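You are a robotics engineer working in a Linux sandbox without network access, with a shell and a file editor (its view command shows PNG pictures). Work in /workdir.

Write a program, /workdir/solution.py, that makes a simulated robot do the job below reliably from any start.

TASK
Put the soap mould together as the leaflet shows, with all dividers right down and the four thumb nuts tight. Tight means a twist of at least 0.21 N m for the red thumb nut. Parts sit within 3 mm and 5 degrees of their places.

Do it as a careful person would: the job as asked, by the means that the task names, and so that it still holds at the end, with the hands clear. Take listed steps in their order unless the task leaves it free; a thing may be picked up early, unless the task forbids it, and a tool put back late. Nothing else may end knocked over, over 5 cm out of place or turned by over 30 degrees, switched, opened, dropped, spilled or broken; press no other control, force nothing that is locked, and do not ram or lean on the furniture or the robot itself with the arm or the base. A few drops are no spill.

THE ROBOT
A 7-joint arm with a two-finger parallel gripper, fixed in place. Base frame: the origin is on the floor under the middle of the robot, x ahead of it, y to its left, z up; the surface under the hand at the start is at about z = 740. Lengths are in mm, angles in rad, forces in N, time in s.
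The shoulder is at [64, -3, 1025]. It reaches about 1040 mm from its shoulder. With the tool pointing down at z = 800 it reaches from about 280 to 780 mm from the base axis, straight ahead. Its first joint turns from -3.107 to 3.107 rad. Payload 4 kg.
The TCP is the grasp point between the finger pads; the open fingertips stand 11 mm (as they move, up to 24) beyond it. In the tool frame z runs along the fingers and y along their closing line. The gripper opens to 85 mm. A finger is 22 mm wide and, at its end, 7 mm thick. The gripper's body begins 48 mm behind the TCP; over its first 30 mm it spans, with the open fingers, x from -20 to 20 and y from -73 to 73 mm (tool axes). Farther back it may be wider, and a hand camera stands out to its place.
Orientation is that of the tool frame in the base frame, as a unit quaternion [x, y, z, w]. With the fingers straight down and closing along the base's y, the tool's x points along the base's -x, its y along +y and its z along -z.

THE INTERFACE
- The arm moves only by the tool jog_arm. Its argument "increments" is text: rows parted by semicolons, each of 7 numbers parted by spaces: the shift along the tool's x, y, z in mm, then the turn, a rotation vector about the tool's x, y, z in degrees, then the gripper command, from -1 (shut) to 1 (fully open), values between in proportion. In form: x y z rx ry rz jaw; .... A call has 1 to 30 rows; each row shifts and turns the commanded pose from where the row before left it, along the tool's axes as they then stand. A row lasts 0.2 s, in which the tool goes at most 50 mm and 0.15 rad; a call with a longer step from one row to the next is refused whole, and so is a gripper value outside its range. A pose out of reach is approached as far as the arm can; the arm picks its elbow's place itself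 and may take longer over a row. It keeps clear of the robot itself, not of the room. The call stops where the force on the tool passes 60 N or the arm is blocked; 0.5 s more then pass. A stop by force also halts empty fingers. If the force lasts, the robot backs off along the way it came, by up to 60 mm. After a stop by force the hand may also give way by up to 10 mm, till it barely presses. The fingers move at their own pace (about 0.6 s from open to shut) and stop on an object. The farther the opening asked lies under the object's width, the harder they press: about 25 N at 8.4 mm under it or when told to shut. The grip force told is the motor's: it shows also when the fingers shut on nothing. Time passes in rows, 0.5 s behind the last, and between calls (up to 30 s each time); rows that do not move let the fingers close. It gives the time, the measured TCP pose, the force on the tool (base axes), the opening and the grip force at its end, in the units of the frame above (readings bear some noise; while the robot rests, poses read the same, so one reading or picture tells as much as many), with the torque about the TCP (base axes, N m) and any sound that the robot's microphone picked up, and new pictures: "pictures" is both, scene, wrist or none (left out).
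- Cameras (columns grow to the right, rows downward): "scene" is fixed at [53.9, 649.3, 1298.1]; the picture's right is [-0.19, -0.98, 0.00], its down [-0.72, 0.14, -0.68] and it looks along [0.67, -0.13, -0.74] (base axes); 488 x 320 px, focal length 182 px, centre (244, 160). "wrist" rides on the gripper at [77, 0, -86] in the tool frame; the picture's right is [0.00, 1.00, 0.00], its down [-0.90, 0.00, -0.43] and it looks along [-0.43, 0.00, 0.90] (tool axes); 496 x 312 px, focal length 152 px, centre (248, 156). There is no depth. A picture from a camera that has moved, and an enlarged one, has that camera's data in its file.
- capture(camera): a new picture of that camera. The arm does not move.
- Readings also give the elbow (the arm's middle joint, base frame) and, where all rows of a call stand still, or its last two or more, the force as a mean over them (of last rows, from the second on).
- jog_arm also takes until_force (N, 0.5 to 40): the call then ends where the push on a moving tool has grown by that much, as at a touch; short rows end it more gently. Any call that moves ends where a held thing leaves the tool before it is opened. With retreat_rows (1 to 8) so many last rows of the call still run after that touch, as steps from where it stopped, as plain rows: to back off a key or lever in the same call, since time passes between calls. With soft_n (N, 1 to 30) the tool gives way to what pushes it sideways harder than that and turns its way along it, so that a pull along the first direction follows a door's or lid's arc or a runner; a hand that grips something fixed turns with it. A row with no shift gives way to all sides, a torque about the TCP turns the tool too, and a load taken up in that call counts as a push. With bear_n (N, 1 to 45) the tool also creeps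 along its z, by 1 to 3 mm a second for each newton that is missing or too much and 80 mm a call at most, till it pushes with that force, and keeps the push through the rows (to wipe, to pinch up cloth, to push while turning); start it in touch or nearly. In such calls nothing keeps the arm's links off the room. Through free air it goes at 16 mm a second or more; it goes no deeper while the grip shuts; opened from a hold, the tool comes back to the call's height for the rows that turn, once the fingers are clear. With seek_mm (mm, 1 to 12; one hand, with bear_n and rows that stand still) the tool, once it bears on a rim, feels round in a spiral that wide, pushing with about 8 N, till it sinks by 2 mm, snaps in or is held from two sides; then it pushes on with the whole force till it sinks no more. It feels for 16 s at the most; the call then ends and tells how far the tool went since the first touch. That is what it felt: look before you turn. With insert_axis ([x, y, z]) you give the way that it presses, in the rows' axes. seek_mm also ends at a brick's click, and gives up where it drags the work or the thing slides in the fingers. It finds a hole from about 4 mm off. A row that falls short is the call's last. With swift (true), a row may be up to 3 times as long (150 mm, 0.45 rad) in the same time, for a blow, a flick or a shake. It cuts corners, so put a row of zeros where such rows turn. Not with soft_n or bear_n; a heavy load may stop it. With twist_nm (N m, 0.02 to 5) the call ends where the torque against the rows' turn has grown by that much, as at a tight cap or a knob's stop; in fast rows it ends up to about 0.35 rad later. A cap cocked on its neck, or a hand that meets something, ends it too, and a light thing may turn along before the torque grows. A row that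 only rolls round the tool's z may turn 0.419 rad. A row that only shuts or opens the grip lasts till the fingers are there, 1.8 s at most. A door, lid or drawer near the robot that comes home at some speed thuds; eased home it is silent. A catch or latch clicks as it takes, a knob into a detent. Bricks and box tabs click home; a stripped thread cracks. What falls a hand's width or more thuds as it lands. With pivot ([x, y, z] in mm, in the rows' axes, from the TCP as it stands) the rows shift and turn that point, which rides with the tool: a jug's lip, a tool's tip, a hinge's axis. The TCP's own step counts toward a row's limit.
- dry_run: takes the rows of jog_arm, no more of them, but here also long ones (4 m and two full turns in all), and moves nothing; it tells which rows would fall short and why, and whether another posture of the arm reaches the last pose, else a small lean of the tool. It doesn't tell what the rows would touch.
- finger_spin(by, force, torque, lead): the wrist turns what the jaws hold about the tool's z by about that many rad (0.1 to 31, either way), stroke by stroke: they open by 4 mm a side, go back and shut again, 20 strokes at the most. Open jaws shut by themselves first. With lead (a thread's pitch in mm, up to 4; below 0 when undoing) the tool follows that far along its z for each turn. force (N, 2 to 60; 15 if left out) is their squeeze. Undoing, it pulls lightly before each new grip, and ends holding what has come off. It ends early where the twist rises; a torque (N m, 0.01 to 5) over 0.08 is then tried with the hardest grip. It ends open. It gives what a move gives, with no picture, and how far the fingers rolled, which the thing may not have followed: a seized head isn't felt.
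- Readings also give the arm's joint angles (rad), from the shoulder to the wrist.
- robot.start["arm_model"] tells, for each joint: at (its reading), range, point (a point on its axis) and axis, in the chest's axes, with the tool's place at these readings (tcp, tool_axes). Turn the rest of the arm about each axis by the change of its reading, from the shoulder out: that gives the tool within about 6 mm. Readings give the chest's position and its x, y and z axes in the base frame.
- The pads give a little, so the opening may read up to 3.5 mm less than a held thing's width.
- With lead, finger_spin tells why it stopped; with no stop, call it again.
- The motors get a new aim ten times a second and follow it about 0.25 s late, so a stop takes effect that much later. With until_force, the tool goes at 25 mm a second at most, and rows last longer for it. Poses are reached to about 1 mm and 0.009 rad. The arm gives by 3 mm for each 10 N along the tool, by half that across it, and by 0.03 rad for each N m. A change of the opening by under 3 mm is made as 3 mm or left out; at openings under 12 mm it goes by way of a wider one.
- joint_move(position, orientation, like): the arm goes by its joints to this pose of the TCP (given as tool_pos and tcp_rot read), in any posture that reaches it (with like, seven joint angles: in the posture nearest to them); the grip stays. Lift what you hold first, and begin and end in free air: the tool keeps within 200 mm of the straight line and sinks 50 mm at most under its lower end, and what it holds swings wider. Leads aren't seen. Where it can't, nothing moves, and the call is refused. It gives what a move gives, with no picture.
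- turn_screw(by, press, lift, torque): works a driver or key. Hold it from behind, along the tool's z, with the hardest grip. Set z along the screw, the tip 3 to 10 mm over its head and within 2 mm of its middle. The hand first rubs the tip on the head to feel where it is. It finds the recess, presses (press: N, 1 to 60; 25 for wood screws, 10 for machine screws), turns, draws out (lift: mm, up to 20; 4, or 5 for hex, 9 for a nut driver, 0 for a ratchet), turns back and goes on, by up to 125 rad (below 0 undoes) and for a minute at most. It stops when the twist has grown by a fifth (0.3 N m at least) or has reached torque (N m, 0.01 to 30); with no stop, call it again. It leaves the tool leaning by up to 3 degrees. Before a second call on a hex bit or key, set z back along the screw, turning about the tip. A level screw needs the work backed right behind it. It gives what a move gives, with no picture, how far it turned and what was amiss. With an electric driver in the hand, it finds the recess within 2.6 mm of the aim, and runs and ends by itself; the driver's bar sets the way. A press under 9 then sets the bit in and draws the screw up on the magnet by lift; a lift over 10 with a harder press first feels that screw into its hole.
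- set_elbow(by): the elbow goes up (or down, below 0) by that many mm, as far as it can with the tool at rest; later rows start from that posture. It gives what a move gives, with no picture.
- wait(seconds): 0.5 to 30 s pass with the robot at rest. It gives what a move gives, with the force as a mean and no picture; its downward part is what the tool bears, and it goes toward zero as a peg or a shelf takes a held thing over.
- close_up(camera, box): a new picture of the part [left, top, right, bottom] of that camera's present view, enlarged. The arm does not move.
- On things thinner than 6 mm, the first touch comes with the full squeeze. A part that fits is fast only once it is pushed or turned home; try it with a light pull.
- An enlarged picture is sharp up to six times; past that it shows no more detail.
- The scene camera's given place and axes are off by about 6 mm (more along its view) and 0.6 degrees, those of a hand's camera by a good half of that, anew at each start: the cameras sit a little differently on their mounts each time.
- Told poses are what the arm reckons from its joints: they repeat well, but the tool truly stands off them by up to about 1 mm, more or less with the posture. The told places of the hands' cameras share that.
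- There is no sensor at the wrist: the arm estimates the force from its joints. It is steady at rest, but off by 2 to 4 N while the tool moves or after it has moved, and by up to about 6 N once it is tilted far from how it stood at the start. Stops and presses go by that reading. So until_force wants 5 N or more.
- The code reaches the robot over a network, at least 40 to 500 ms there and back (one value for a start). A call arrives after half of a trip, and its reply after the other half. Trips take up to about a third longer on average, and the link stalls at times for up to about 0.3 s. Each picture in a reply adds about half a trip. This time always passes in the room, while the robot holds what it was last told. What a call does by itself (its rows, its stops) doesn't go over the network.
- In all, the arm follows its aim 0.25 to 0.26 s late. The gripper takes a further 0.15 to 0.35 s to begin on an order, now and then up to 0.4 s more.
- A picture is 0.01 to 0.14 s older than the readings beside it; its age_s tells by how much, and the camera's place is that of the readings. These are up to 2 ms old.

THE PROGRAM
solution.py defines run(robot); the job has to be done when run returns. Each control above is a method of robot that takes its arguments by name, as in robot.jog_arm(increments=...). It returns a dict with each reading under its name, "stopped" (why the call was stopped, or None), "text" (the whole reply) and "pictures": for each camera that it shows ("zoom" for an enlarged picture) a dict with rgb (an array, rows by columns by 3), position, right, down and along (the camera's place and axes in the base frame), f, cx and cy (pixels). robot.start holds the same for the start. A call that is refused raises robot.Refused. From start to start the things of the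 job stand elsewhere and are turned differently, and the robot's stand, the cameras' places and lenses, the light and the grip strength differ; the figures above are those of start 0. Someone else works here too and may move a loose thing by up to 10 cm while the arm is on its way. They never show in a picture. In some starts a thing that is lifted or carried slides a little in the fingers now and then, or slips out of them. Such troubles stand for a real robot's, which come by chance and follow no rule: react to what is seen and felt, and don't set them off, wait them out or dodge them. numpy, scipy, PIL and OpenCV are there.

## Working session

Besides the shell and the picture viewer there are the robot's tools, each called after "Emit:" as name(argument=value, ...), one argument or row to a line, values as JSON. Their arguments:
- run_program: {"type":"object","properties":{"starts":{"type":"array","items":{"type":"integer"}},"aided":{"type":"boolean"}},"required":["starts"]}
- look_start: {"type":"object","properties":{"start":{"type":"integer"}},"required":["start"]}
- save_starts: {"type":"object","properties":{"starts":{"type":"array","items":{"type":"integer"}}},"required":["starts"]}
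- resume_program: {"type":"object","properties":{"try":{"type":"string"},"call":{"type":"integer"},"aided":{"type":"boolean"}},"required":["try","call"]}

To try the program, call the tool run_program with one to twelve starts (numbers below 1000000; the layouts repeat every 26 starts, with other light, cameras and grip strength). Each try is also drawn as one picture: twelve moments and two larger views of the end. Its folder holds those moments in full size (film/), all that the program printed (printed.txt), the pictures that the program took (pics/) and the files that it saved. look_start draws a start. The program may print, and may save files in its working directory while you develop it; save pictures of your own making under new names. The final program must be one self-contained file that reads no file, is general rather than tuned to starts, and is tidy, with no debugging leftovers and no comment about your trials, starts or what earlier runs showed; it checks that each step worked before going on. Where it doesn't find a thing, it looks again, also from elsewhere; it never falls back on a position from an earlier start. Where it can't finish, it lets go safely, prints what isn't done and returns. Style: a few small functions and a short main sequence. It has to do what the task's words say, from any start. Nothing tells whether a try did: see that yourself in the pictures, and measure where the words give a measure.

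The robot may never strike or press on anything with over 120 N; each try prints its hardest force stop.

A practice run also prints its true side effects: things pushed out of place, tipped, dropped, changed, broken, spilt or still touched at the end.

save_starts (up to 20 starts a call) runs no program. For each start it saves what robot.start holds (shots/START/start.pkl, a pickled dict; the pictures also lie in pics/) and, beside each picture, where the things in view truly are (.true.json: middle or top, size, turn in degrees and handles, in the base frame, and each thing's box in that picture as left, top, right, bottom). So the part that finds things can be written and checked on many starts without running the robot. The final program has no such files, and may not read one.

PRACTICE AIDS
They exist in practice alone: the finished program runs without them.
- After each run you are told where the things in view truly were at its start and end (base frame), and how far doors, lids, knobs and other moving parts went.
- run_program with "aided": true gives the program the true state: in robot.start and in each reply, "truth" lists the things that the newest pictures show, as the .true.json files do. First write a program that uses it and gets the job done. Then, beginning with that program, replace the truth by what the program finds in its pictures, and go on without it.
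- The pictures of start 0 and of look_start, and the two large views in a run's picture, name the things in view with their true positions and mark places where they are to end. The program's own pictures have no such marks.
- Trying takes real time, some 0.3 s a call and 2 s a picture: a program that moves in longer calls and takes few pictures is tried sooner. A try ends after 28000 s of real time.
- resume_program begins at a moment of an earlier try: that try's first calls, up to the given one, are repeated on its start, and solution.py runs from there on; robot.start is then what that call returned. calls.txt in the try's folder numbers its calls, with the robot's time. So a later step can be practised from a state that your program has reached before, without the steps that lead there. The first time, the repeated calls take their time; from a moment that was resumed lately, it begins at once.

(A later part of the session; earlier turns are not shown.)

View /workdir/wrist_all.png

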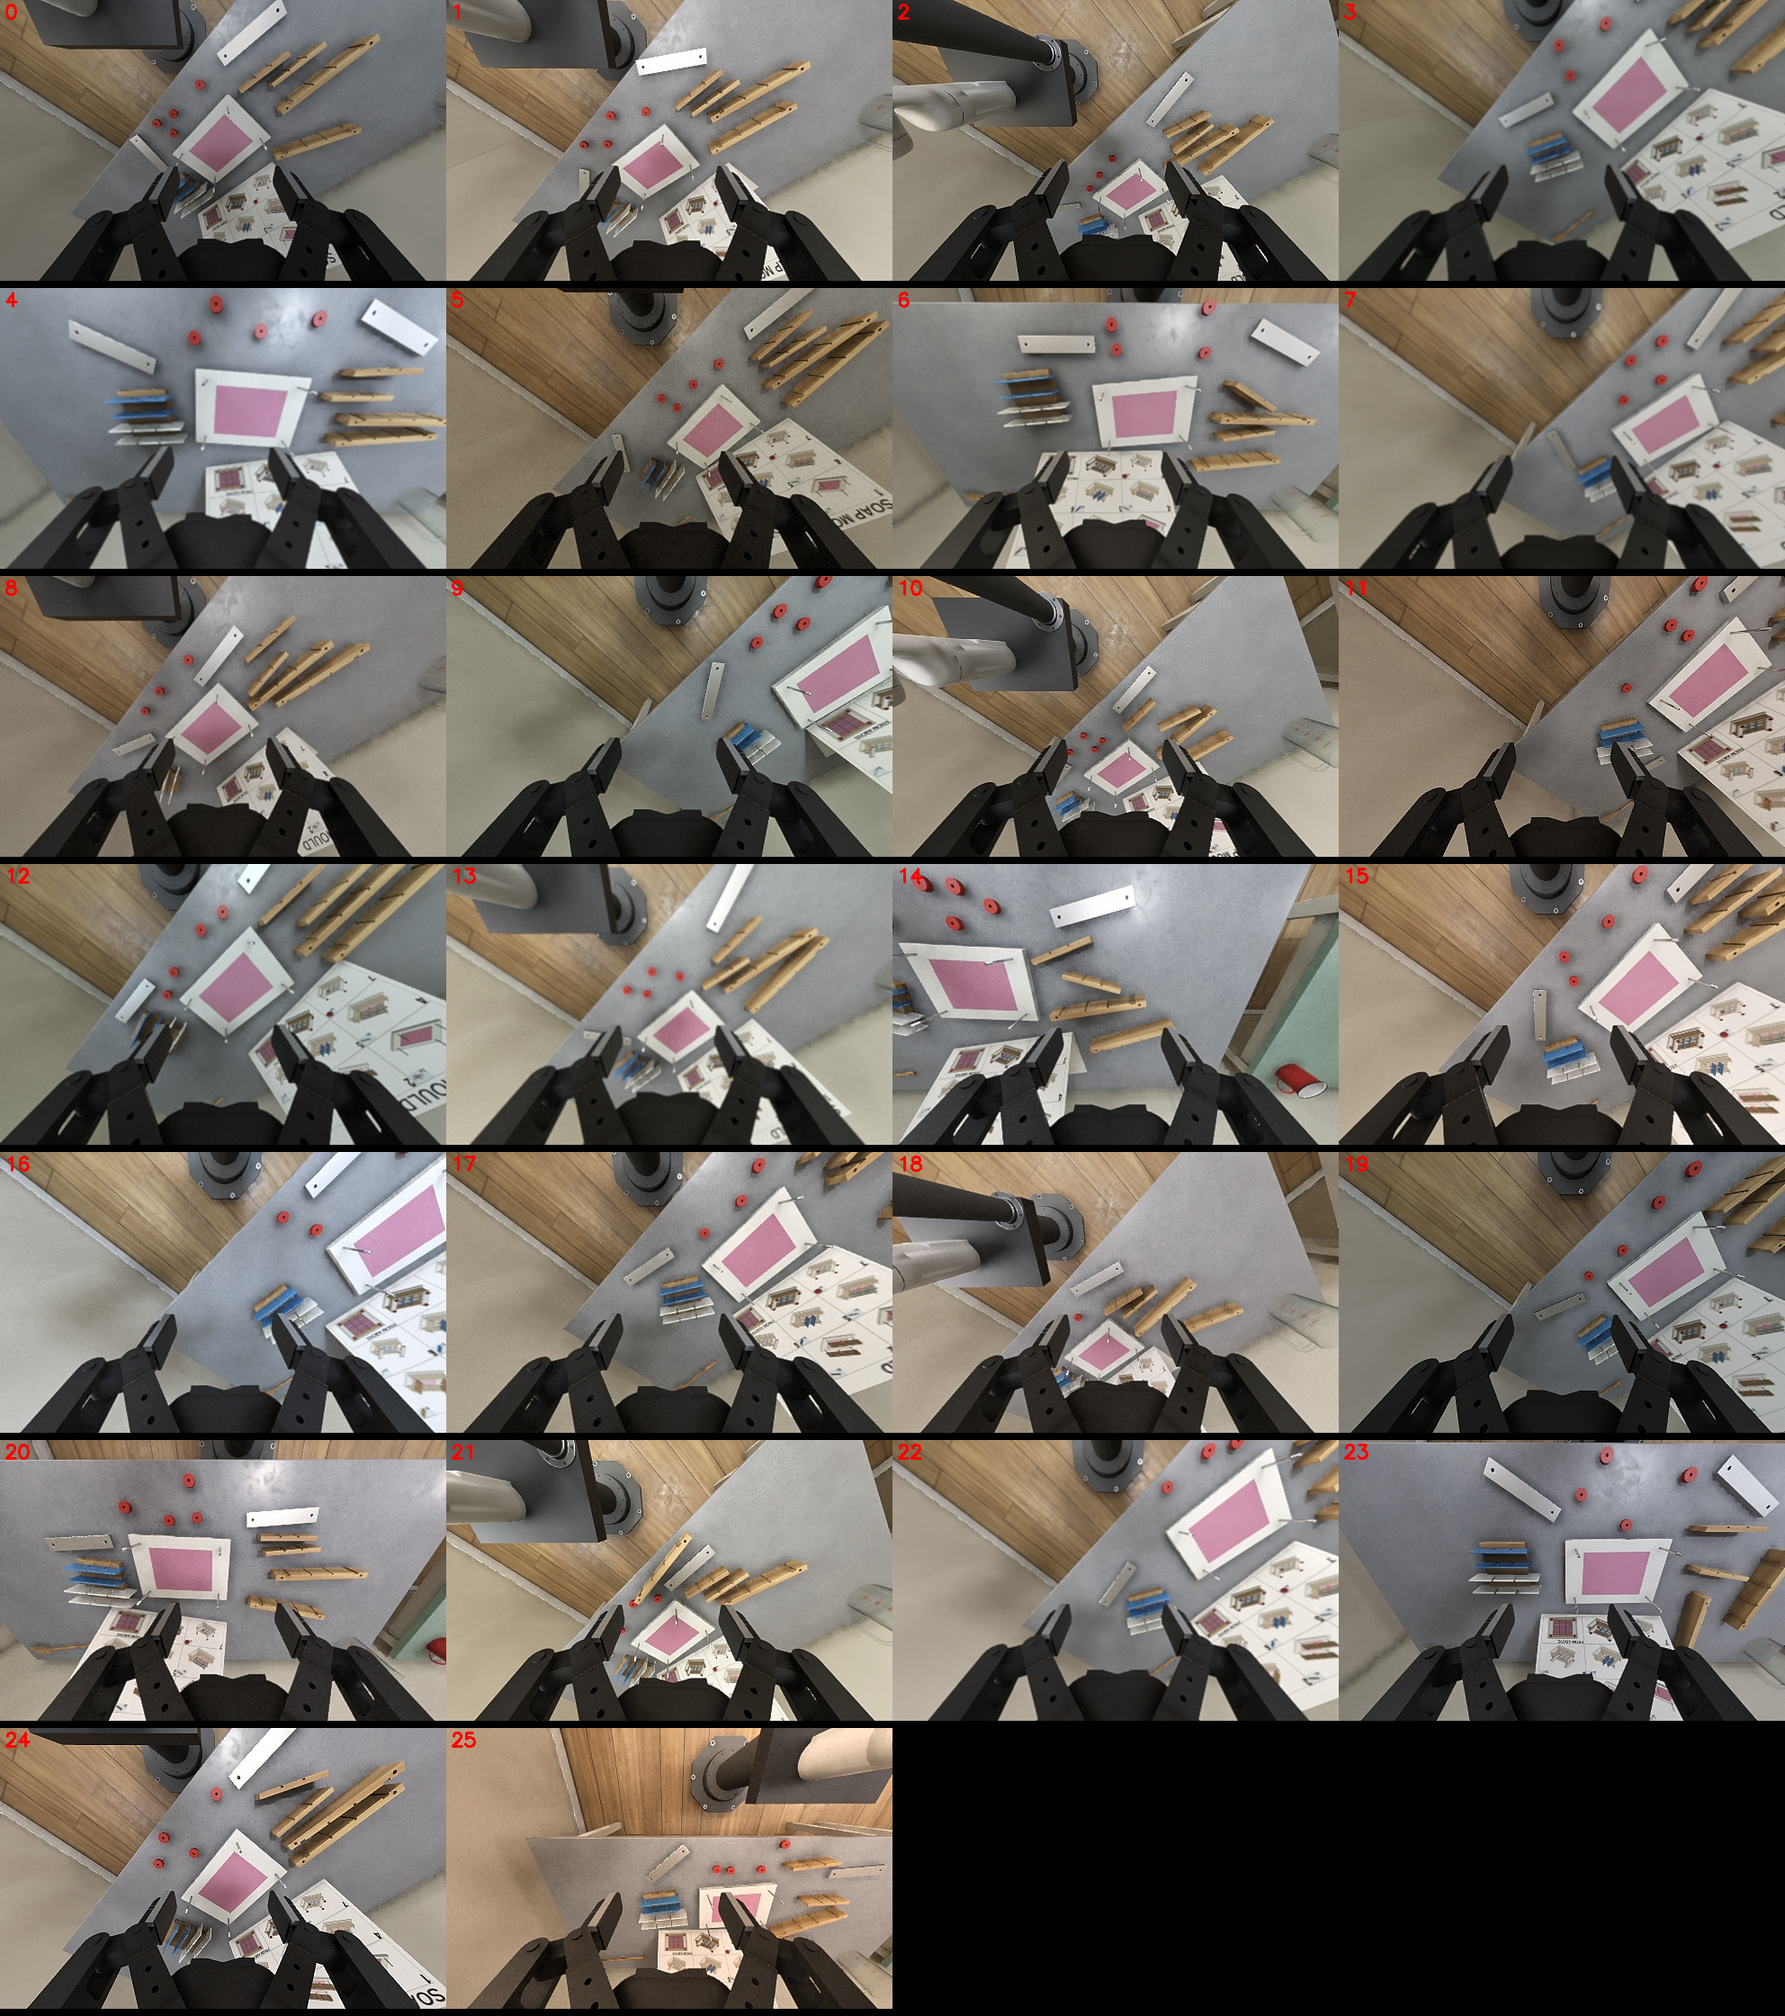

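View /workdir/scene_all.png

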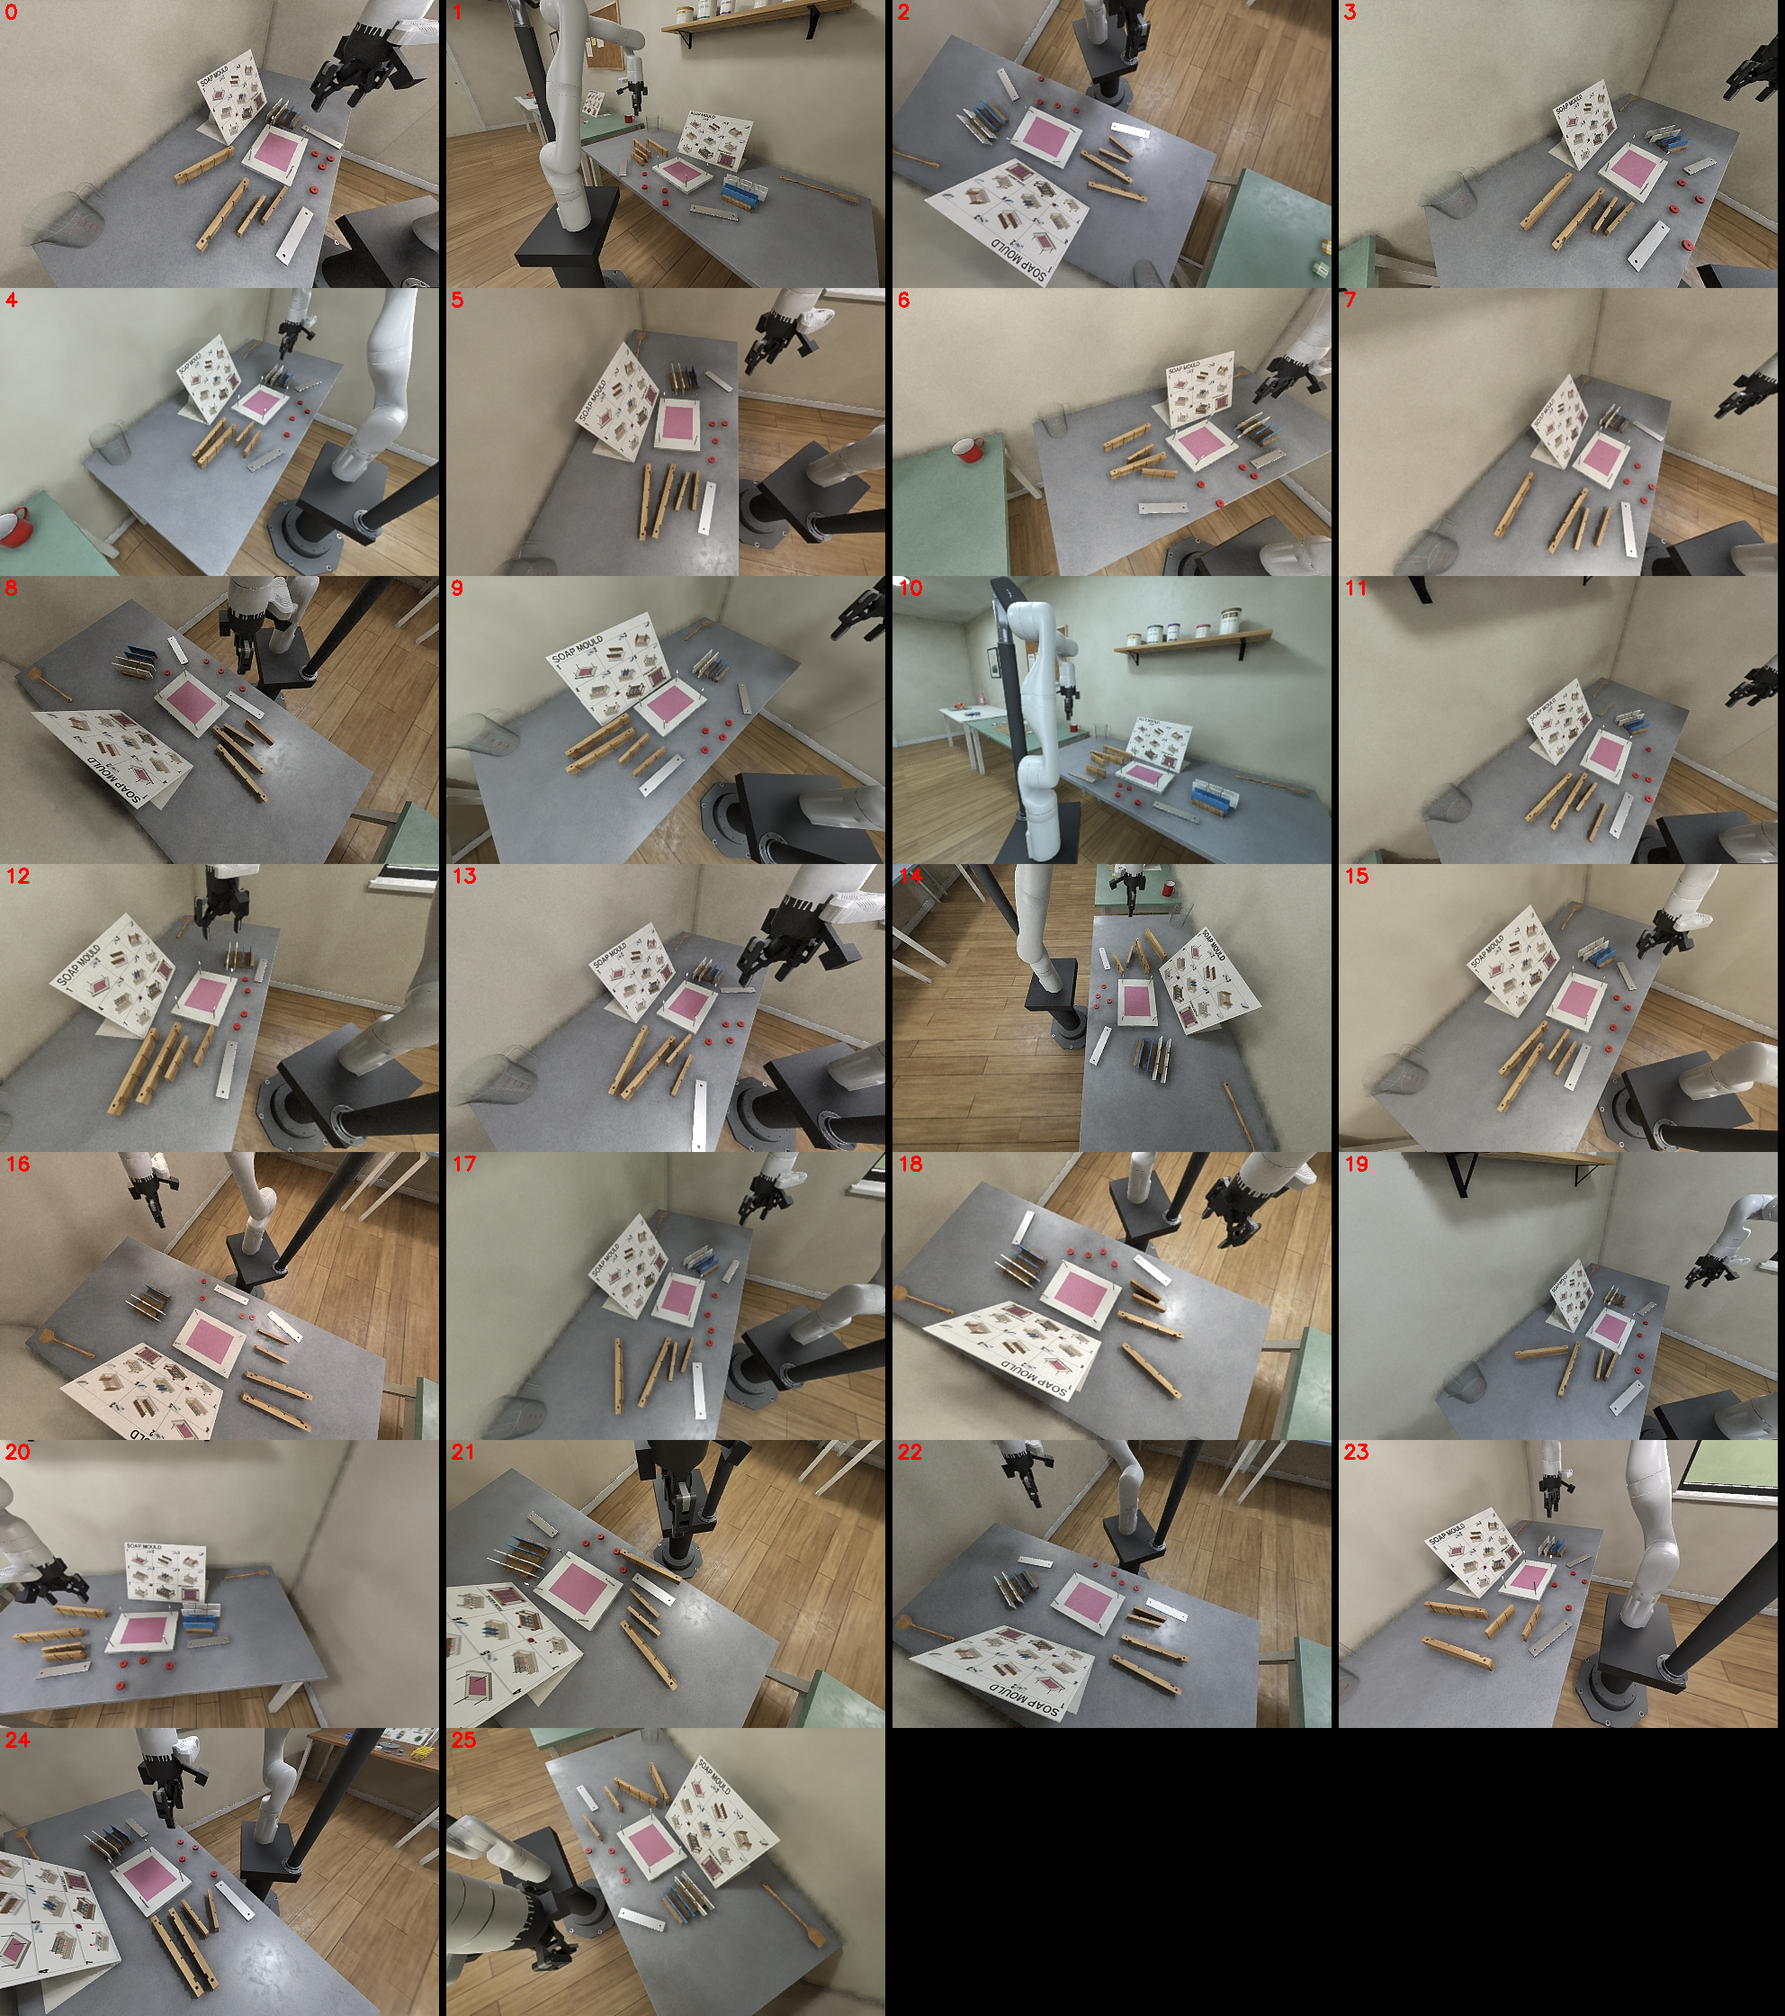

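```bash
cd /workdir; mkdir -p dev; cat > dev/base0.py <<'E'
import numpy as np, pickle, time
from scipy.spatial.transform import Rotation as Rot
def down(yaw, lean=0):
    # tool x points along yaw
    x=np.array([np.cos(yaw),np.sin(yaw),0]);z=np.array([0,0,-1.]);y=np.cross(z,x)
    return np.column_stack([x,y,z])@Rot.from_rotvec([0,lean,0]).as_matrix()
class Arm:
    def __init__(s,robot):
        s.r=robot;s.take(robot.start);s.jaw=1;s.n=0
    def take(s,r):
        s.last=r;s.p=np.array(r['tool_pos'],float);s.R=Rot.from_quat(r['tcp_rot']).as_matrix();return r
    def go(s,p,R=None,jaw=None,step=45,**kw):
        R=s.R if R is None else R
        if jaw is not None:s.jaw=jaw
        p=np.array(p,float);rv=Rot.from_matrix(s.R.T@R).as_rotvec()
        n=max(1,int(np.ceil(max(np.linalg.norm(p-s.p)/step,np.linalg.norm(rv)/.14))))
        rows=[];Rc=s.R.copy();d=(p-s.p)/n
        for i in range(n):
            rows.append(' '.join('%.3f'%v for v in [*(Rc.T@d),*np.degrees(rv/n),s.jaw]));Rc=Rc@Rot.from_rotvec(rv/n).as_matrix()
        for i in range(0,n,30):
            r=s.take(s.r.jog_arm(increments=';'.join(rows[i:i+30]),**kw))
        print('go',np.round(p,1),'err',np.round(s.p-p,1),np.round(np.degrees(Rot.from_matrix(R.T@s.R).as_rotvec()),2),r['stopped'],r['force'],r['grip_width'],r['time_s'],r.get('joint angles'))
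        return r
    def snap(s,name,box=None,cam='wrist'):
        t=time.time()
        r=s.r.capture(camera=cam) if box is None else s.r.close_up(camera=cam,box=box)
        pic=list(r['pictures'].values())[0]
        print(name,list(r['pictures']),pic['rgb'].shape,pic['f'],pic['cx'],pic['cy'],time.time()-t)
        pickle.dump(dict(pic=pic,p=s.p,R=s.R,truth=r.get('truth')),open(name+'.pkl','wb'))
        import cv2;cv2.imwrite(name+'.png',pic['rgb'][:,:,::-1])
        return r
E
cat dev/base0.py > solution.py; cat >> solution.py <<'E'
def run(robot):
    a=Arm(robot)
    print(robot.start['truth'])
    a.go([500,-200,1050],down(np.pi))
    print(a.last['text'])
    a.go([560,-215,960],down(0,0.0)) if 0 else None
    # look at leaflet
    a.go([560,-215,930],down(np.pi,-0.75))
    r=a.snap('leaf');print(r['text'])
    a.go([526,-85,1000],down(np.pi))
    a.snap('b0')
    r=a.snap('b1',[124,0,372,156]);print(r['text'])
    a.snap('sc',[260,60,370,170],'scene')
E
```

```text
(no output)
```

Emit:
run_program(
  starts=[6],
  aided=true,
)

```text
start 6: the program ran to its end; ended at 6 s after 7 calls; force stops 0; side effects: none; picture: runs/004_start6/film.png
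truly, at the start (base frame, mm): soap mould board middle [526.0, -85.0, 788.0], turned -85.0 degrees; long mould wall middle [685.0, 230.0, 765.0], turned -81.0 degrees; short mould wall middle [576.0, 220.0, 765.0], turned -79.0 degrees; long mould wall middle [529.0, 253.0, 765.0], turned -91.0 degrees; short mould wall middle [463.0, 193.0, 765.0], turned -118.0 degrees; white divider middle [499.0, -396.0, 772.0], turned -84.0 degrees; blue divider middle [423.0, -404.0, 772.0], turned -84.0 degrees; clamp bar middle [341.0, 246.0, 746.0], turned -111.0 degrees; white divider middle [537.0, -392.0, 772.0], turned -84.0 degrees; blue divider middle [461.0, -400.0, 772.0], turned -84.0 degrees; clamp bar middle [344.0, -315.0, 746.0], turned -90.0 degrees; red thumb nut middle [272.0, 36.0, 748.0], turned 75.0 degrees; red thumb nut middle [360.0, 52.0, 748.0], turned -96.0 degrees; red thumb nut middle [354.0, -169.0, 748.0], turned 89.0 degrees; red thumb nut middle [304.0, -180.0, 748.0], turned -25.0 degrees; soap mould leaflet middle [762.0, -216.0, 873.0], turned -88.0 degrees
truly, at the end (base frame, mm): soap mould board middle [526.0, -85.0, 788.0], turned -85.0 degrees; long mould wall middle [685.0, 230.0, 765.0], turned -81.0 degrees; short mould wall middle [576.0, 220.0, 765.0], turned -79.0 degrees; long mould wall middle [529.0, 253.0, 765.0], turned -91.0 degrees; short mould wall middle [463.0, 193.0, 765.0], turned -118.0 degrees; white divider middle [499.0, -396.0, 772.0], turned -84.0 degrees; blue divider middle [423.0, -404.0, 772.0], turned -84.0 degrees; clamp bar middle [341.0, 246.0, 746.0], turned -111.0 degrees; white divider middle [537.0, -392.0, 772.0], turned -84.0 degrees; blue divider middle [461.0, -400.0, 772.0], turned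 -84.0 degrees; clamp bar middle [344.0, -315.0, 746.0], turned -90.0 degrees; red thumb nut middle [272.0, 36.0, 748.0], turned 75.0 degrees; red thumb nut middle [360.0, 52.0, 748.0], turned -96.0 degrees; red thumb nut middle [354.0, -169.0, 748.0], turned 89.0 degrees; red thumb nut middle [304.0, -180.0, 748.0], turned -25.0 degrees; soap mould leaflet middle [762.0, -216.0, 873.0], turned -88.0 degrees
'tilt': 0, 'foot_top_z': [748.0, 796.0]}, {'name': 'clamp bar', 'centre': [341.0, 246.0, 746.0], 'size': [184.0, 36.0, 12.0], 'yaw': -111.0, 'tilt': 0, 'foot_top_z': [740.0, 752.0]}, {'name': 'white divider', 'centre': [537.0, -392.0, 772.0], 'size': [186.0, 4.0, 48.0], 'yaw': -84.0, 'tilt': 0, 'foot_top_z': [748.0, 796.0]}, {'name': 'blue divider', 'centre': [461.0, -400.0, 772.0], 'size': [142.0, 4.0, 48.0], 'yaw': -84.0, 'tilt': 0, 'foot_top_z': [748.0, 796.0]}, {'name': 'clamp bar', 'centre': [344.0, -315.0, 746.0], 'size': [184.0, 36.0, 12.0], 'yaw': -90.0, 'tilt': 0, 'foot_top_z': [740.0, 752.0]}, {'name': 'red thumb nut', 'centre': [272.0, 36.0, 748.0], 'size': [28.0, 28.0, 16.0], 'yaw': 75.0, 'tilt': 0, 'foot_top_z': [740.0, 756.0]}, {'name': 'red thumb nut', 'centre': [360.0, 52.0, 748.0], 'size': [28.0, 28.0, 16.0], 'yaw': -96.0, 'tilt': 0, 'foot_top_z': [740.0, 756.0]}, {'name': 'red thumb nut', 'centre': [354.0, -169.0, 748.0], 'size': [28.0, 28.0, 16.0], 'yaw': 89.0, 'tilt': 0, 'foot_top_z': [740.0, 756.0]}, {'name': 'red thumb nut', 'centre': [304.0, -180.0, 748.0], 'size': [28.0, 28.0, 16.0], 'yaw': -25.0, 'tilt': 0, 'foot_top_z': [740.0, 756.0]}, {'name': 'soap mould leaflet', 'centre': [762.0, -216.0, 873.0], 'size': [420.0, 193.0, 265.0], 'yaw': -88.0, 'tilt': 0, 'foot_top_z': [740.0, 1005.0]}]
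go [ 500. -200. 1050.] err [-0.3 -0.8 -0.5] [-0.11  0.11 -0.  ] None [0.6, 1.3, 0.1] 85.2 1.0 [0.038, 0.489, 0.785, 1.323, -0.34, 1.468, -2.419]
time_s: 1.0
tool_pos: [499.7, -200.8, 1049.5]
tcp_rot: [0.0, 1.0, 0.001, -0.001]
force: [0.6, 1.3, 0.1]
ft_torque: [-0.3, 0.08, 0.11]
grip_width: 85.2
gripper_force: 0.0
joint angles: [0.038, 0.489, 0.785, 1.323, -0.34, 1.468, -2.419]
elbow: [262.1, 1.2, 1394.1]
joints allow a turn about the tool's z of: [1.222, -6.283]
chest position: [0.1, 0.1, 1024.9]
chest axes: [[1.0, 0.0, 0.0], [0.0, 1.0, 0.0], [0.0, 0.0, 1.0]]
go [ 560. -215.  930.] err [-0.4  0.6  0.2] [ 0.02 -0.1  -0.26] None [0.6, -1.3, 0.2] 85.2 3.3 [-0.445, 0.424, 0.258, 2.091, -1.609, 0.529, -1.059]
leaf ['wrist'] (312, 496, 3) 151.5 248.0 156.0 0.3896803855895996
taken
go [ 526.  -85. 1000.] err [0.9 0.3 1.1] [ 0.11 -0.34  0.34] None [0.6, 0.2, 2.4] 85.2 6.0 [0.417, 0.552, 0.986, 1.484, -0.466, 1.351, -2.546]
b0 ['wrist'] (312, 496, 3) 151.5 248.0 156.0 0.3368678092956543
b1 ['zoom'] (312, 496, 3) 303.0 248.0 312.0 0.23386740684509277
2.00 times; it has an f, cx and cy of its own
sc ['zoom'] (320, 488, 3) 580.4 37.5 290.9 0.23200011253356934
```

```bash
cd /workdir; ls -R runs/004_start6 | head -50; cat runs/004_start6/calls.txt
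```

```text
runs/004_start6:
b0.pkl
b0.png
b1.pkl
b1.png
calls.txt
film
film.png
leaf.pkl
leaf.png
pics
printed.txt
sc.pkl
sc.png
solution.py

runs/004_start6/film:
00_0s.png
01_0s.png
02_0s.png
03_6s.png
04_6s.png
05_6s.png
06_6s.png
07_6s.png
08_6s.png
09_6s.png
10_6s.png
11_6s.png

runs/004_start6/pics:
000_scene.json
000_scene.png
000_wrist.json
000_wrist.png
003_wrist.json
003_wrist.png
006_wrist.json
006_wrist.png
007_zoom.json
007_zoom.png
008_zoom.json
008_zoom.png
1 1.0 s jog_arm
2 3.3 s jog_arm
3 3.4 s capture
4 6.0 s jog_arm
5 6.1 s capture
6 6.2 s close_up
7 6.3 s close_up
```

View /workdir/runs/004_start6/film.png

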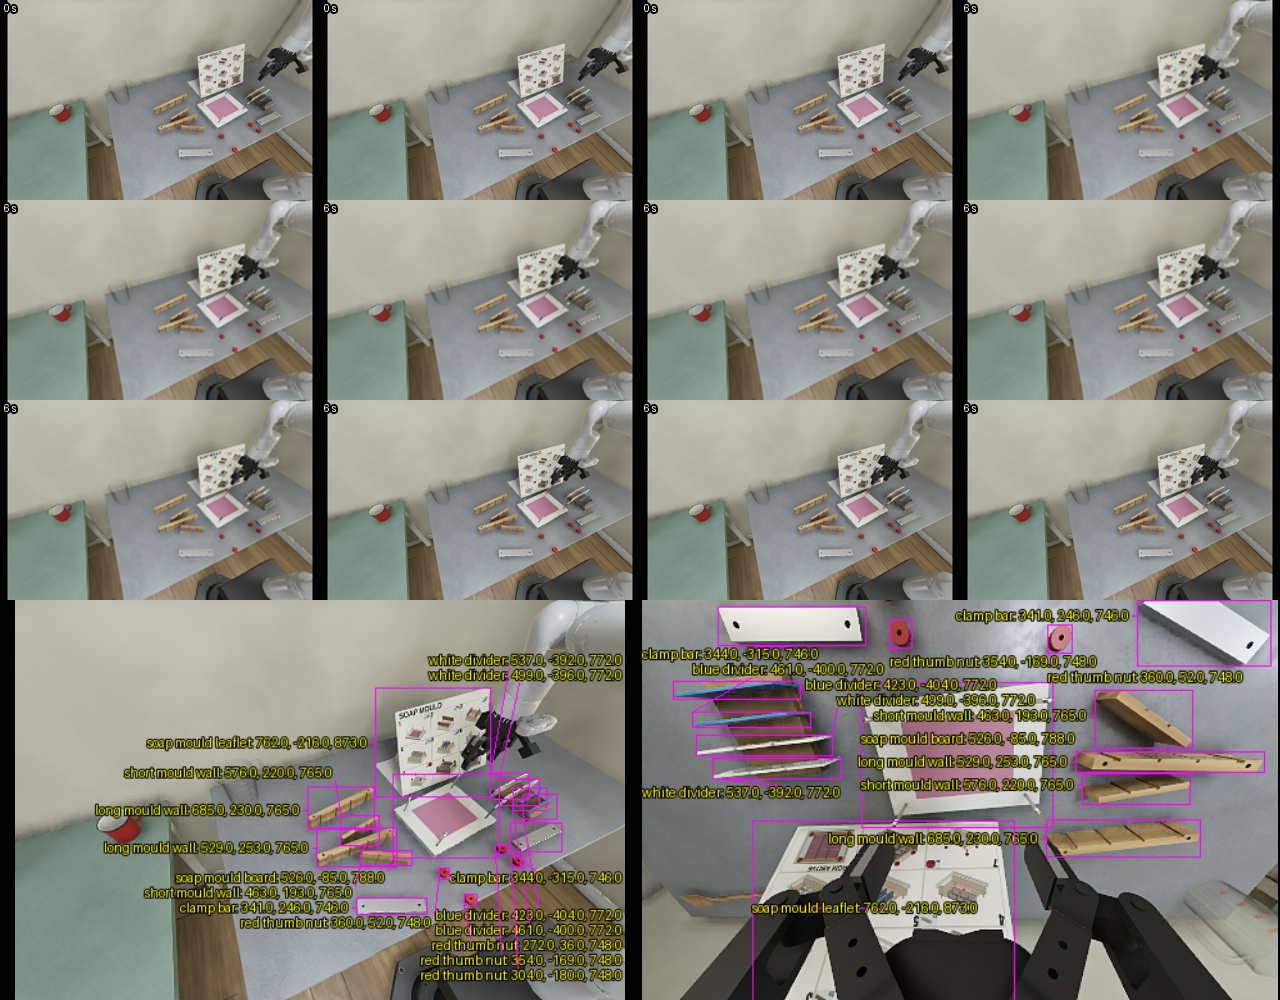

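View /workdir/runs/004_start6/leaf.png

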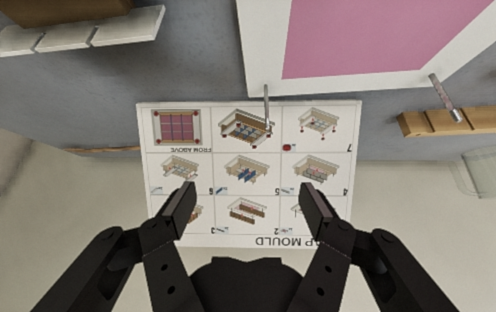

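View /workdir/runs/004_start6/sc.png

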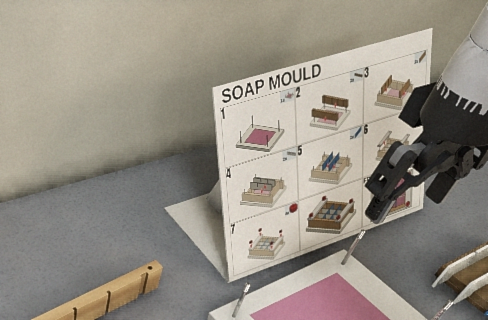

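```bash
cd /workdir; cat dev/base0.py > solution.py; cat >> solution.py <<'E'
def proj(pic,P):
    d=np.array(P)-pic['position'];z=d@pic['along']
    return pic['cx']+pic['f']*(d@pic['right'])/z,pic['cy']+pic['f']*(d@pic['down'])/z
def zoom(a,name,P,k):
    pic=a.r.capture(camera='wrist')['pictures']['wrist']
    u,v=proj(pic,P);w,h=248/k,156/k
    u=np.clip(u,w,496-w);v=np.clip(v,h,312-h)
    a.snap(name,[int(u-w),int(v-h),int(u+w),int(v+h)])
def run(robot):
    a=Arm(robot)
    a.go([560,-215,1010],down(np.pi,-0.9))
    a.snap('leaf')
    for i,z in enumerate([935,860,785]):
        for j,y in enumerate([-80,-216,-352]):
            zoom(a,'L%d%d'%(i,j),[668+(z-740)*.55,y,z],5)
    a.go([526,-85,950],down(np.pi))
    zoom(a,'board',[526,-85,760],1.7)
    zoom(a,'post',[526-74+10,-85-115,800],4)
    a.go([620,230,900],down(np.pi))
    zoom(a,'walls',[620,230,770],1.7)
    zoom(a,'walls2',[685,230,770],2.5)
    a.go([500,230,900],down(np.pi))
    zoom(a,'walls3',[500,230,770],1.5)
    a.go([440,-396,930],down(np.pi))
    zoom(a,'div',[480,-396,770],2)
    a.go([380,-396,900],down(np.pi,-0.4))
    zoom(a,'div2',[480,-396,770],2)
    a.go([380,-250,860],down(np.pi))
    zoom(a,'bar',[344,-315,750],2)
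    zoom(a,'nut',[354,-169,750],6)
E
```

```text
(no output)
```

Emit:
run_program(
  starts=[6],
)

```text
start 6: the program ran to its end; ended at 20 s after 44 calls; force stops 0; side effects: none; picture: runs/005_start6/film.png
truly, at the start (base frame, mm): soap mould board middle [526.0, -85.0, 788.0], turned -85.0 degrees; long mould wall middle [685.0, 230.0, 765.0], turned -81.0 degrees; short mould wall middle [576.0, 220.0, 765.0], turned -79.0 degrees; long mould wall middle [529.0, 253.0, 765.0], turned -91.0 degrees; short mould wall middle [463.0, 193.0, 765.0], turned -118.0 degrees; white divider middle [499.0, -396.0, 772.0], turned -84.0 degrees; blue divider middle [423.0, -404.0, 772.0], turned -84.0 degrees; clamp bar middle [341.0, 246.0, 746.0], turned -111.0 degrees; white divider middle [537.0, -392.0, 772.0], turned -84.0 degrees; blue divider middle [461.0, -400.0, 772.0], turned -84.0 degrees; clamp bar middle [344.0, -315.0, 746.0], turned -90.0 degrees; red thumb nut middle [272.0, 36.0, 748.0], turned 75.0 degrees; red thumb nut middle [360.0, 52.0, 748.0], turned -96.0 degrees; red thumb nut middle [354.0, -169.0, 748.0], turned 89.0 degrees; red thumb nut middle [304.0, -180.0, 748.0], turned -25.0 degrees; soap mould leaflet middle [762.0, -216.0, 873.0], turned -88.0 degrees
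truly, at the end (base frame, mm): soap mould board middle [526.0, -85.0, 788.0], turned -85.0 degrees; long mould wall middle [685.0, 230.0, 765.0], turned -81.0 degrees; short mould wall middle [576.0, 220.0, 765.0], turned -79.0 degrees; long mould wall middle [529.0, 253.0, 765.0], turned -91.0 degrees; short mould wall middle [463.0, 193.0, 765.0], turned -118.0 degrees; white divider middle [499.0, -396.0, 772.0], turned -84.0 degrees; blue divider middle [423.0, -404.0, 772.0], turned -84.0 degrees; clamp bar middle [341.0, 246.0, 746.0], turned -111.0 degrees; white divider middle [537.0, -392.0, 772.0], turned -84.0 degrees; blue divider middle [461.0, -400.0, 772.0], turned -84.0 degrees; clamp bar middle [344.0, -315.0, 746.0], turned -90.0 degrees; red thumb nut middle [272.0, 36.0, 748.0], turned 75.0 degrees; red thumb nut middle [360.0, 52.0, 748.0], turned -96.0 degrees; red thumb nut middle [354.0, -169.0, 748.0], turned 89.0 degrees; red thumb nut middle [304.0, -180.0, 748.0], turned -25.0 degrees; divider holder middle [480.0, -398.0, 751.0], turned -84.0 degrees
go [ 560. -215. 1010.] err [-0.7 -0.3  0.1] [-0.26  0.13 -0.  ] None [-0.4, -0.2, 0.0] 85.2 2.5 [-0.319, 0.295, 0.475, 2.103, -1.593, 0.679, -1.105]
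leaf ['wrist'] (312, 496, 3) 151.5 248.0 156.0 0.40491223335266113
L00 ['zoom'] (312, 496, 3) 759.1 -50.1 141.0 0.2135024070739746
L01 ['zoom'] (312, 496, 3) 759.1 255.5 141.0 0.18630719184875488
L02 ['zoom'] (312, 496, 3) 759.1 561.1 141.0 0.18711471557617188
L10 ['zoom'] (312, 496, 3) 750.4 -66.5 336.8 0.18187475204467773
L11 ['zoom'] (312, 496, 3) 750.4 255.4 336.8 0.18445396423339844
L12 ['zoom'] (312, 496, 3) 750.4 582.3 336.8 0.18475031852722168
L20 ['zoom'] (312, 496, 3) 759.1 -95.2 566.8 0.18670225143432617
L21 ['zoom'] (312, 496, 3) 759.1 255.5 566.8 0.18280744552612305
L22 ['zoom'] (312, 496, 3) 759.1 611.2 566.8 0.19952154159545898
go [526. -85. 950.] err [ 0.7 -0.6 -0.1] [ 0.34 -0.11  0.46] None [1.5, -0.3, 2.8] 85.2 6.9 [0.386, 0.59, 0.915, 1.581, -0.485, 1.21, -2.531]
board ['zoom'] (312, 496, 3) 256.9 248.0 203.5 0.23224115371704102
post ['zoom'] (312, 496, 3) 606.1 568.0 412.0 0.21971964836120605
go [620. 230. 900.] err [-0.9  0.   1.5] [-0.23 -0.11 -0.34] None [0.4, -0.3, 1.1] 85.2 10.3 [0.812, 0.974, 1.033, 1.112, -0.803, 1.438, -3.056]
walls ['zoom'] (312, 496, 3) 257.4 249.7 184.0 0.21585822105407715
walls2 ['zoom'] (312, 496, 3) 378.2 250.5 107.3 0.24662446975708008
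go [500. 230. 900.] err [ 0.2  1.4 -0.9] [0.   0.23 0.11] None [1.7, 1.0, 1.2] 85.2 12.7 [1.093, 0.794, 1.096, 1.573, -0.735, 1.241, -3.011]
walls3 ['zoom'] (312, 496, 3) 227.1 250.2 180.0 0.20918750762939453
go [ 440. -396.  930.] err [0.3 0.6 0.6] [0.   0.23 0.11] None [0.3, 2.4, 1.2] 85.2 16.6 [-0.314, 0.81, 0.986, 1.318, -0.663, 1.356, -1.857]
div ['zoom'] (312, 496, 3) 303.0 250.0 158.0 0.23892688751220703
go [ 380. -396.  900.] err [0.1 0.4 0.1] [-0.05 -0.26 -0.22] None [0.3, -0.2, 0.7] 85.2 18.1 [-0.623, 0.588, 0.726, 1.798, -0.963, 0.991, -1.302]
div2 ['zoom'] (312, 496, 3) 303.0 250.0 156.0 0.21139311790466309
go [ 380. -250.  860.] err [ 0.  -0.6 -0.1] [0.11 0.23 0.23] None [1.9, -2.4, -0.2] 85.2 19.9 [-0.042, 0.607, 0.916, 1.939, -0.611, 0.901, -1.874]
bar ['zoom'] (312, 496, 3) 303.0 348.0 230.0 0.19951152801513672
nut ['zoom'] (312, 496, 3) 909.1 -124.0 336.0 0.2000732421875
```

```bash
cd /workdir/runs/005_start6; python3 -c "
import cv2,numpy as np
g=lambda n:cv2.imread(n+'.png')[::-1,::-1]
cv2.imwrite('/workdir/v1.png',np.vstack([np.hstack([g('L%d%d'%(i,j)) for j in range(3)]) for i in range(3)]))
N=['board','post','walls','walls2','walls3','div','div2','bar','nut']
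cv2.imwrite('/workdir/v2.png',np.vstack([np.hstack([g(N[i*3+j]) for j in range(3)]) for i in range(3)]))
"
```

```text
(no output)
```

View /workdir/v1.png

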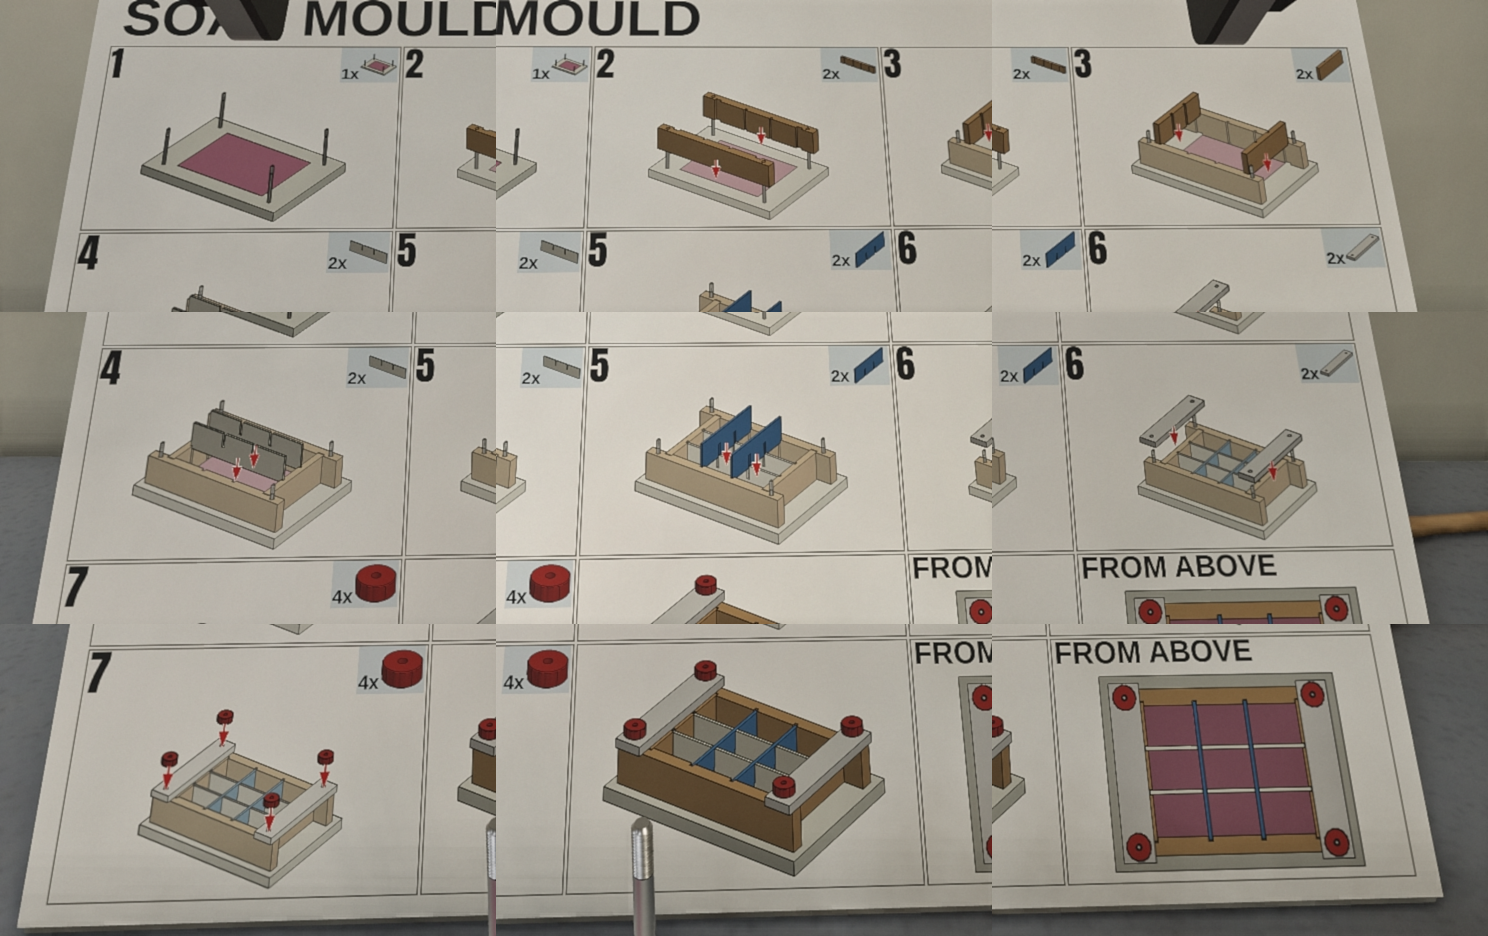

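View /workdir/v2.png

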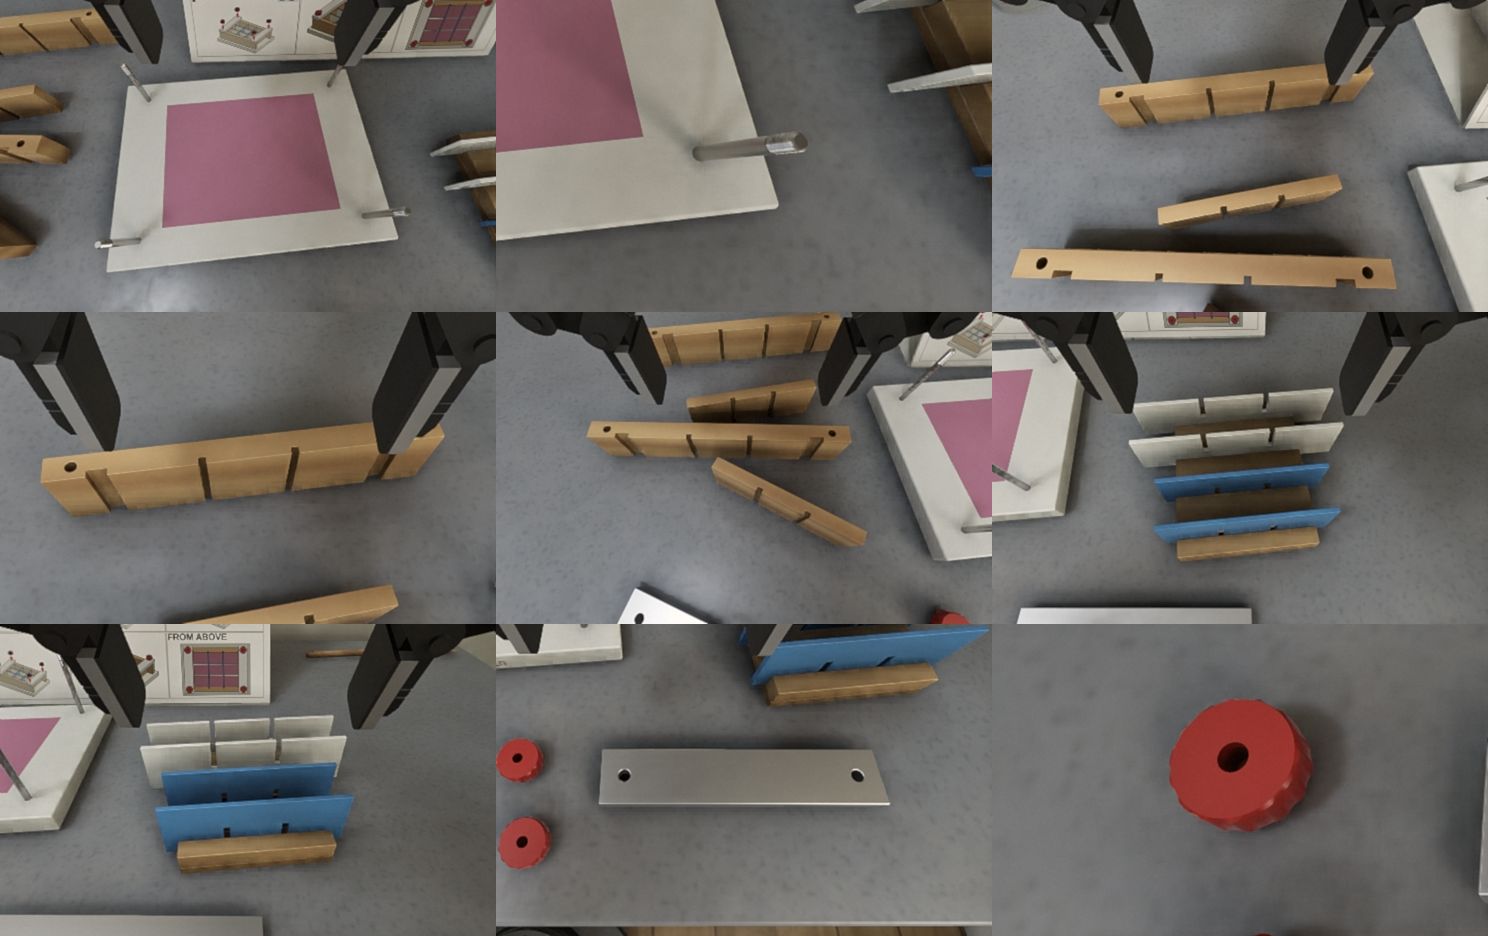

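```bash
cd /workdir; cat >> dev/base0.py <<'E'
def proj(pic,P):
    d=np.array(P)-pic['position'];z=d@pic['along']
    return pic['cx']+pic['f']*(d@pic['right'])/z,pic['cy']+pic['f']*(d@pic['down'])/z
def zoom(a,name,P,k):
    c=a.p+a.R@[76.1,0,-85.5]
    pic=dict(position=c,right=a.R@[0,1,0],down=a.R@[-.903,0,-.43],along=a.R@[-.43,0,.903],f=151.5,cx=248,cy=156)
    u,v=proj(pic,P);w,h=248/k,156/k
    u=np.clip(u,w,496-w);v=np.clip(v,h,312-h)
    a.snap(name,[int(u-w),int(v-h),int(u+w),int(v+h)])
E
cat dev/base0.py > solution.py; cat >> solution.py <<'E'
def run(robot):
    a=Arm(robot)
    B=np.array([526,-85,756.])
    k=0
    for z in (920,1000):
        for yaw in ([180,135,90,45,0,-45,-90,-135] if z==920 else [-135,-90,0,90,180]):
            R=down(np.radians(yaw))
            if z==920 and yaw==135 and 0: pass
            a.go([506,-85,z],R)
            zoom(a,'c%02d'%k,B,1.6 if z==920 else 2);k+=1
    for dx,dy,lean in((-80,0,0),(0,80,0),(0,-80,0),(50,0,0),(-60,0,-.4),(20,0,.3)):
        a.go([506+dx,-85+dy,940],down(np.pi,lean))
        zoom(a,'c%02d'%k,B,1.7);k+=1
    print('fine moves')
    P=np.array([526,-85,900.]);R=down(np.pi)
    a.go(P,R)
    for i in range(3):
        r=a.take(robot.jog_arm(increments='0 0 0 0 0 0 1'));print('zero',a.p-P,r['tcp_rot'],r['force'])
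    for i in range(4): a.go(P,R)
    for d in ([.3,0,0],[0,.3,0],[0,0,.3],[.3,0,0],[1,0,0],[-1,0,0],[0,0,-1],[0,0,-5],[0,0,-5]):
        p0=a.p.copy()
        r=a.take(robot.jog_arm(increments='%f %f %f 0 0 0 1'%tuple(a.R.T@d)));print('step',d,np.round(a.p-p0,2),r['tcp_rot'],r['force'])
    for d in ([30,0,0],[-30,0,0],[0,30,0],[0,-30,0]):
        p0=a.p.copy()
        r=a.take(robot.jog_arm(increments='%f %f %f 0 0 0 1;0 0 0 0 0 0 1;0 0 0 0 0 0 1;0 0 0 0 0 0 1'%tuple(a.R.T@d)));print('step+rest',d,np.round(a.p-p0,2),r['tcp_rot'],r['force'])
    r=a.take(robot.wait(seconds=2));print(a.p-p0,r['text'])
    print(robot.dry_run(increments='-300 0 0 0 0 0 1')['text'])
    print(robot.dry_run(increments='-100 0 0 0 0 0 1'))
    print(robot.start['arm_model'])
E
```

```text
(no output)
```

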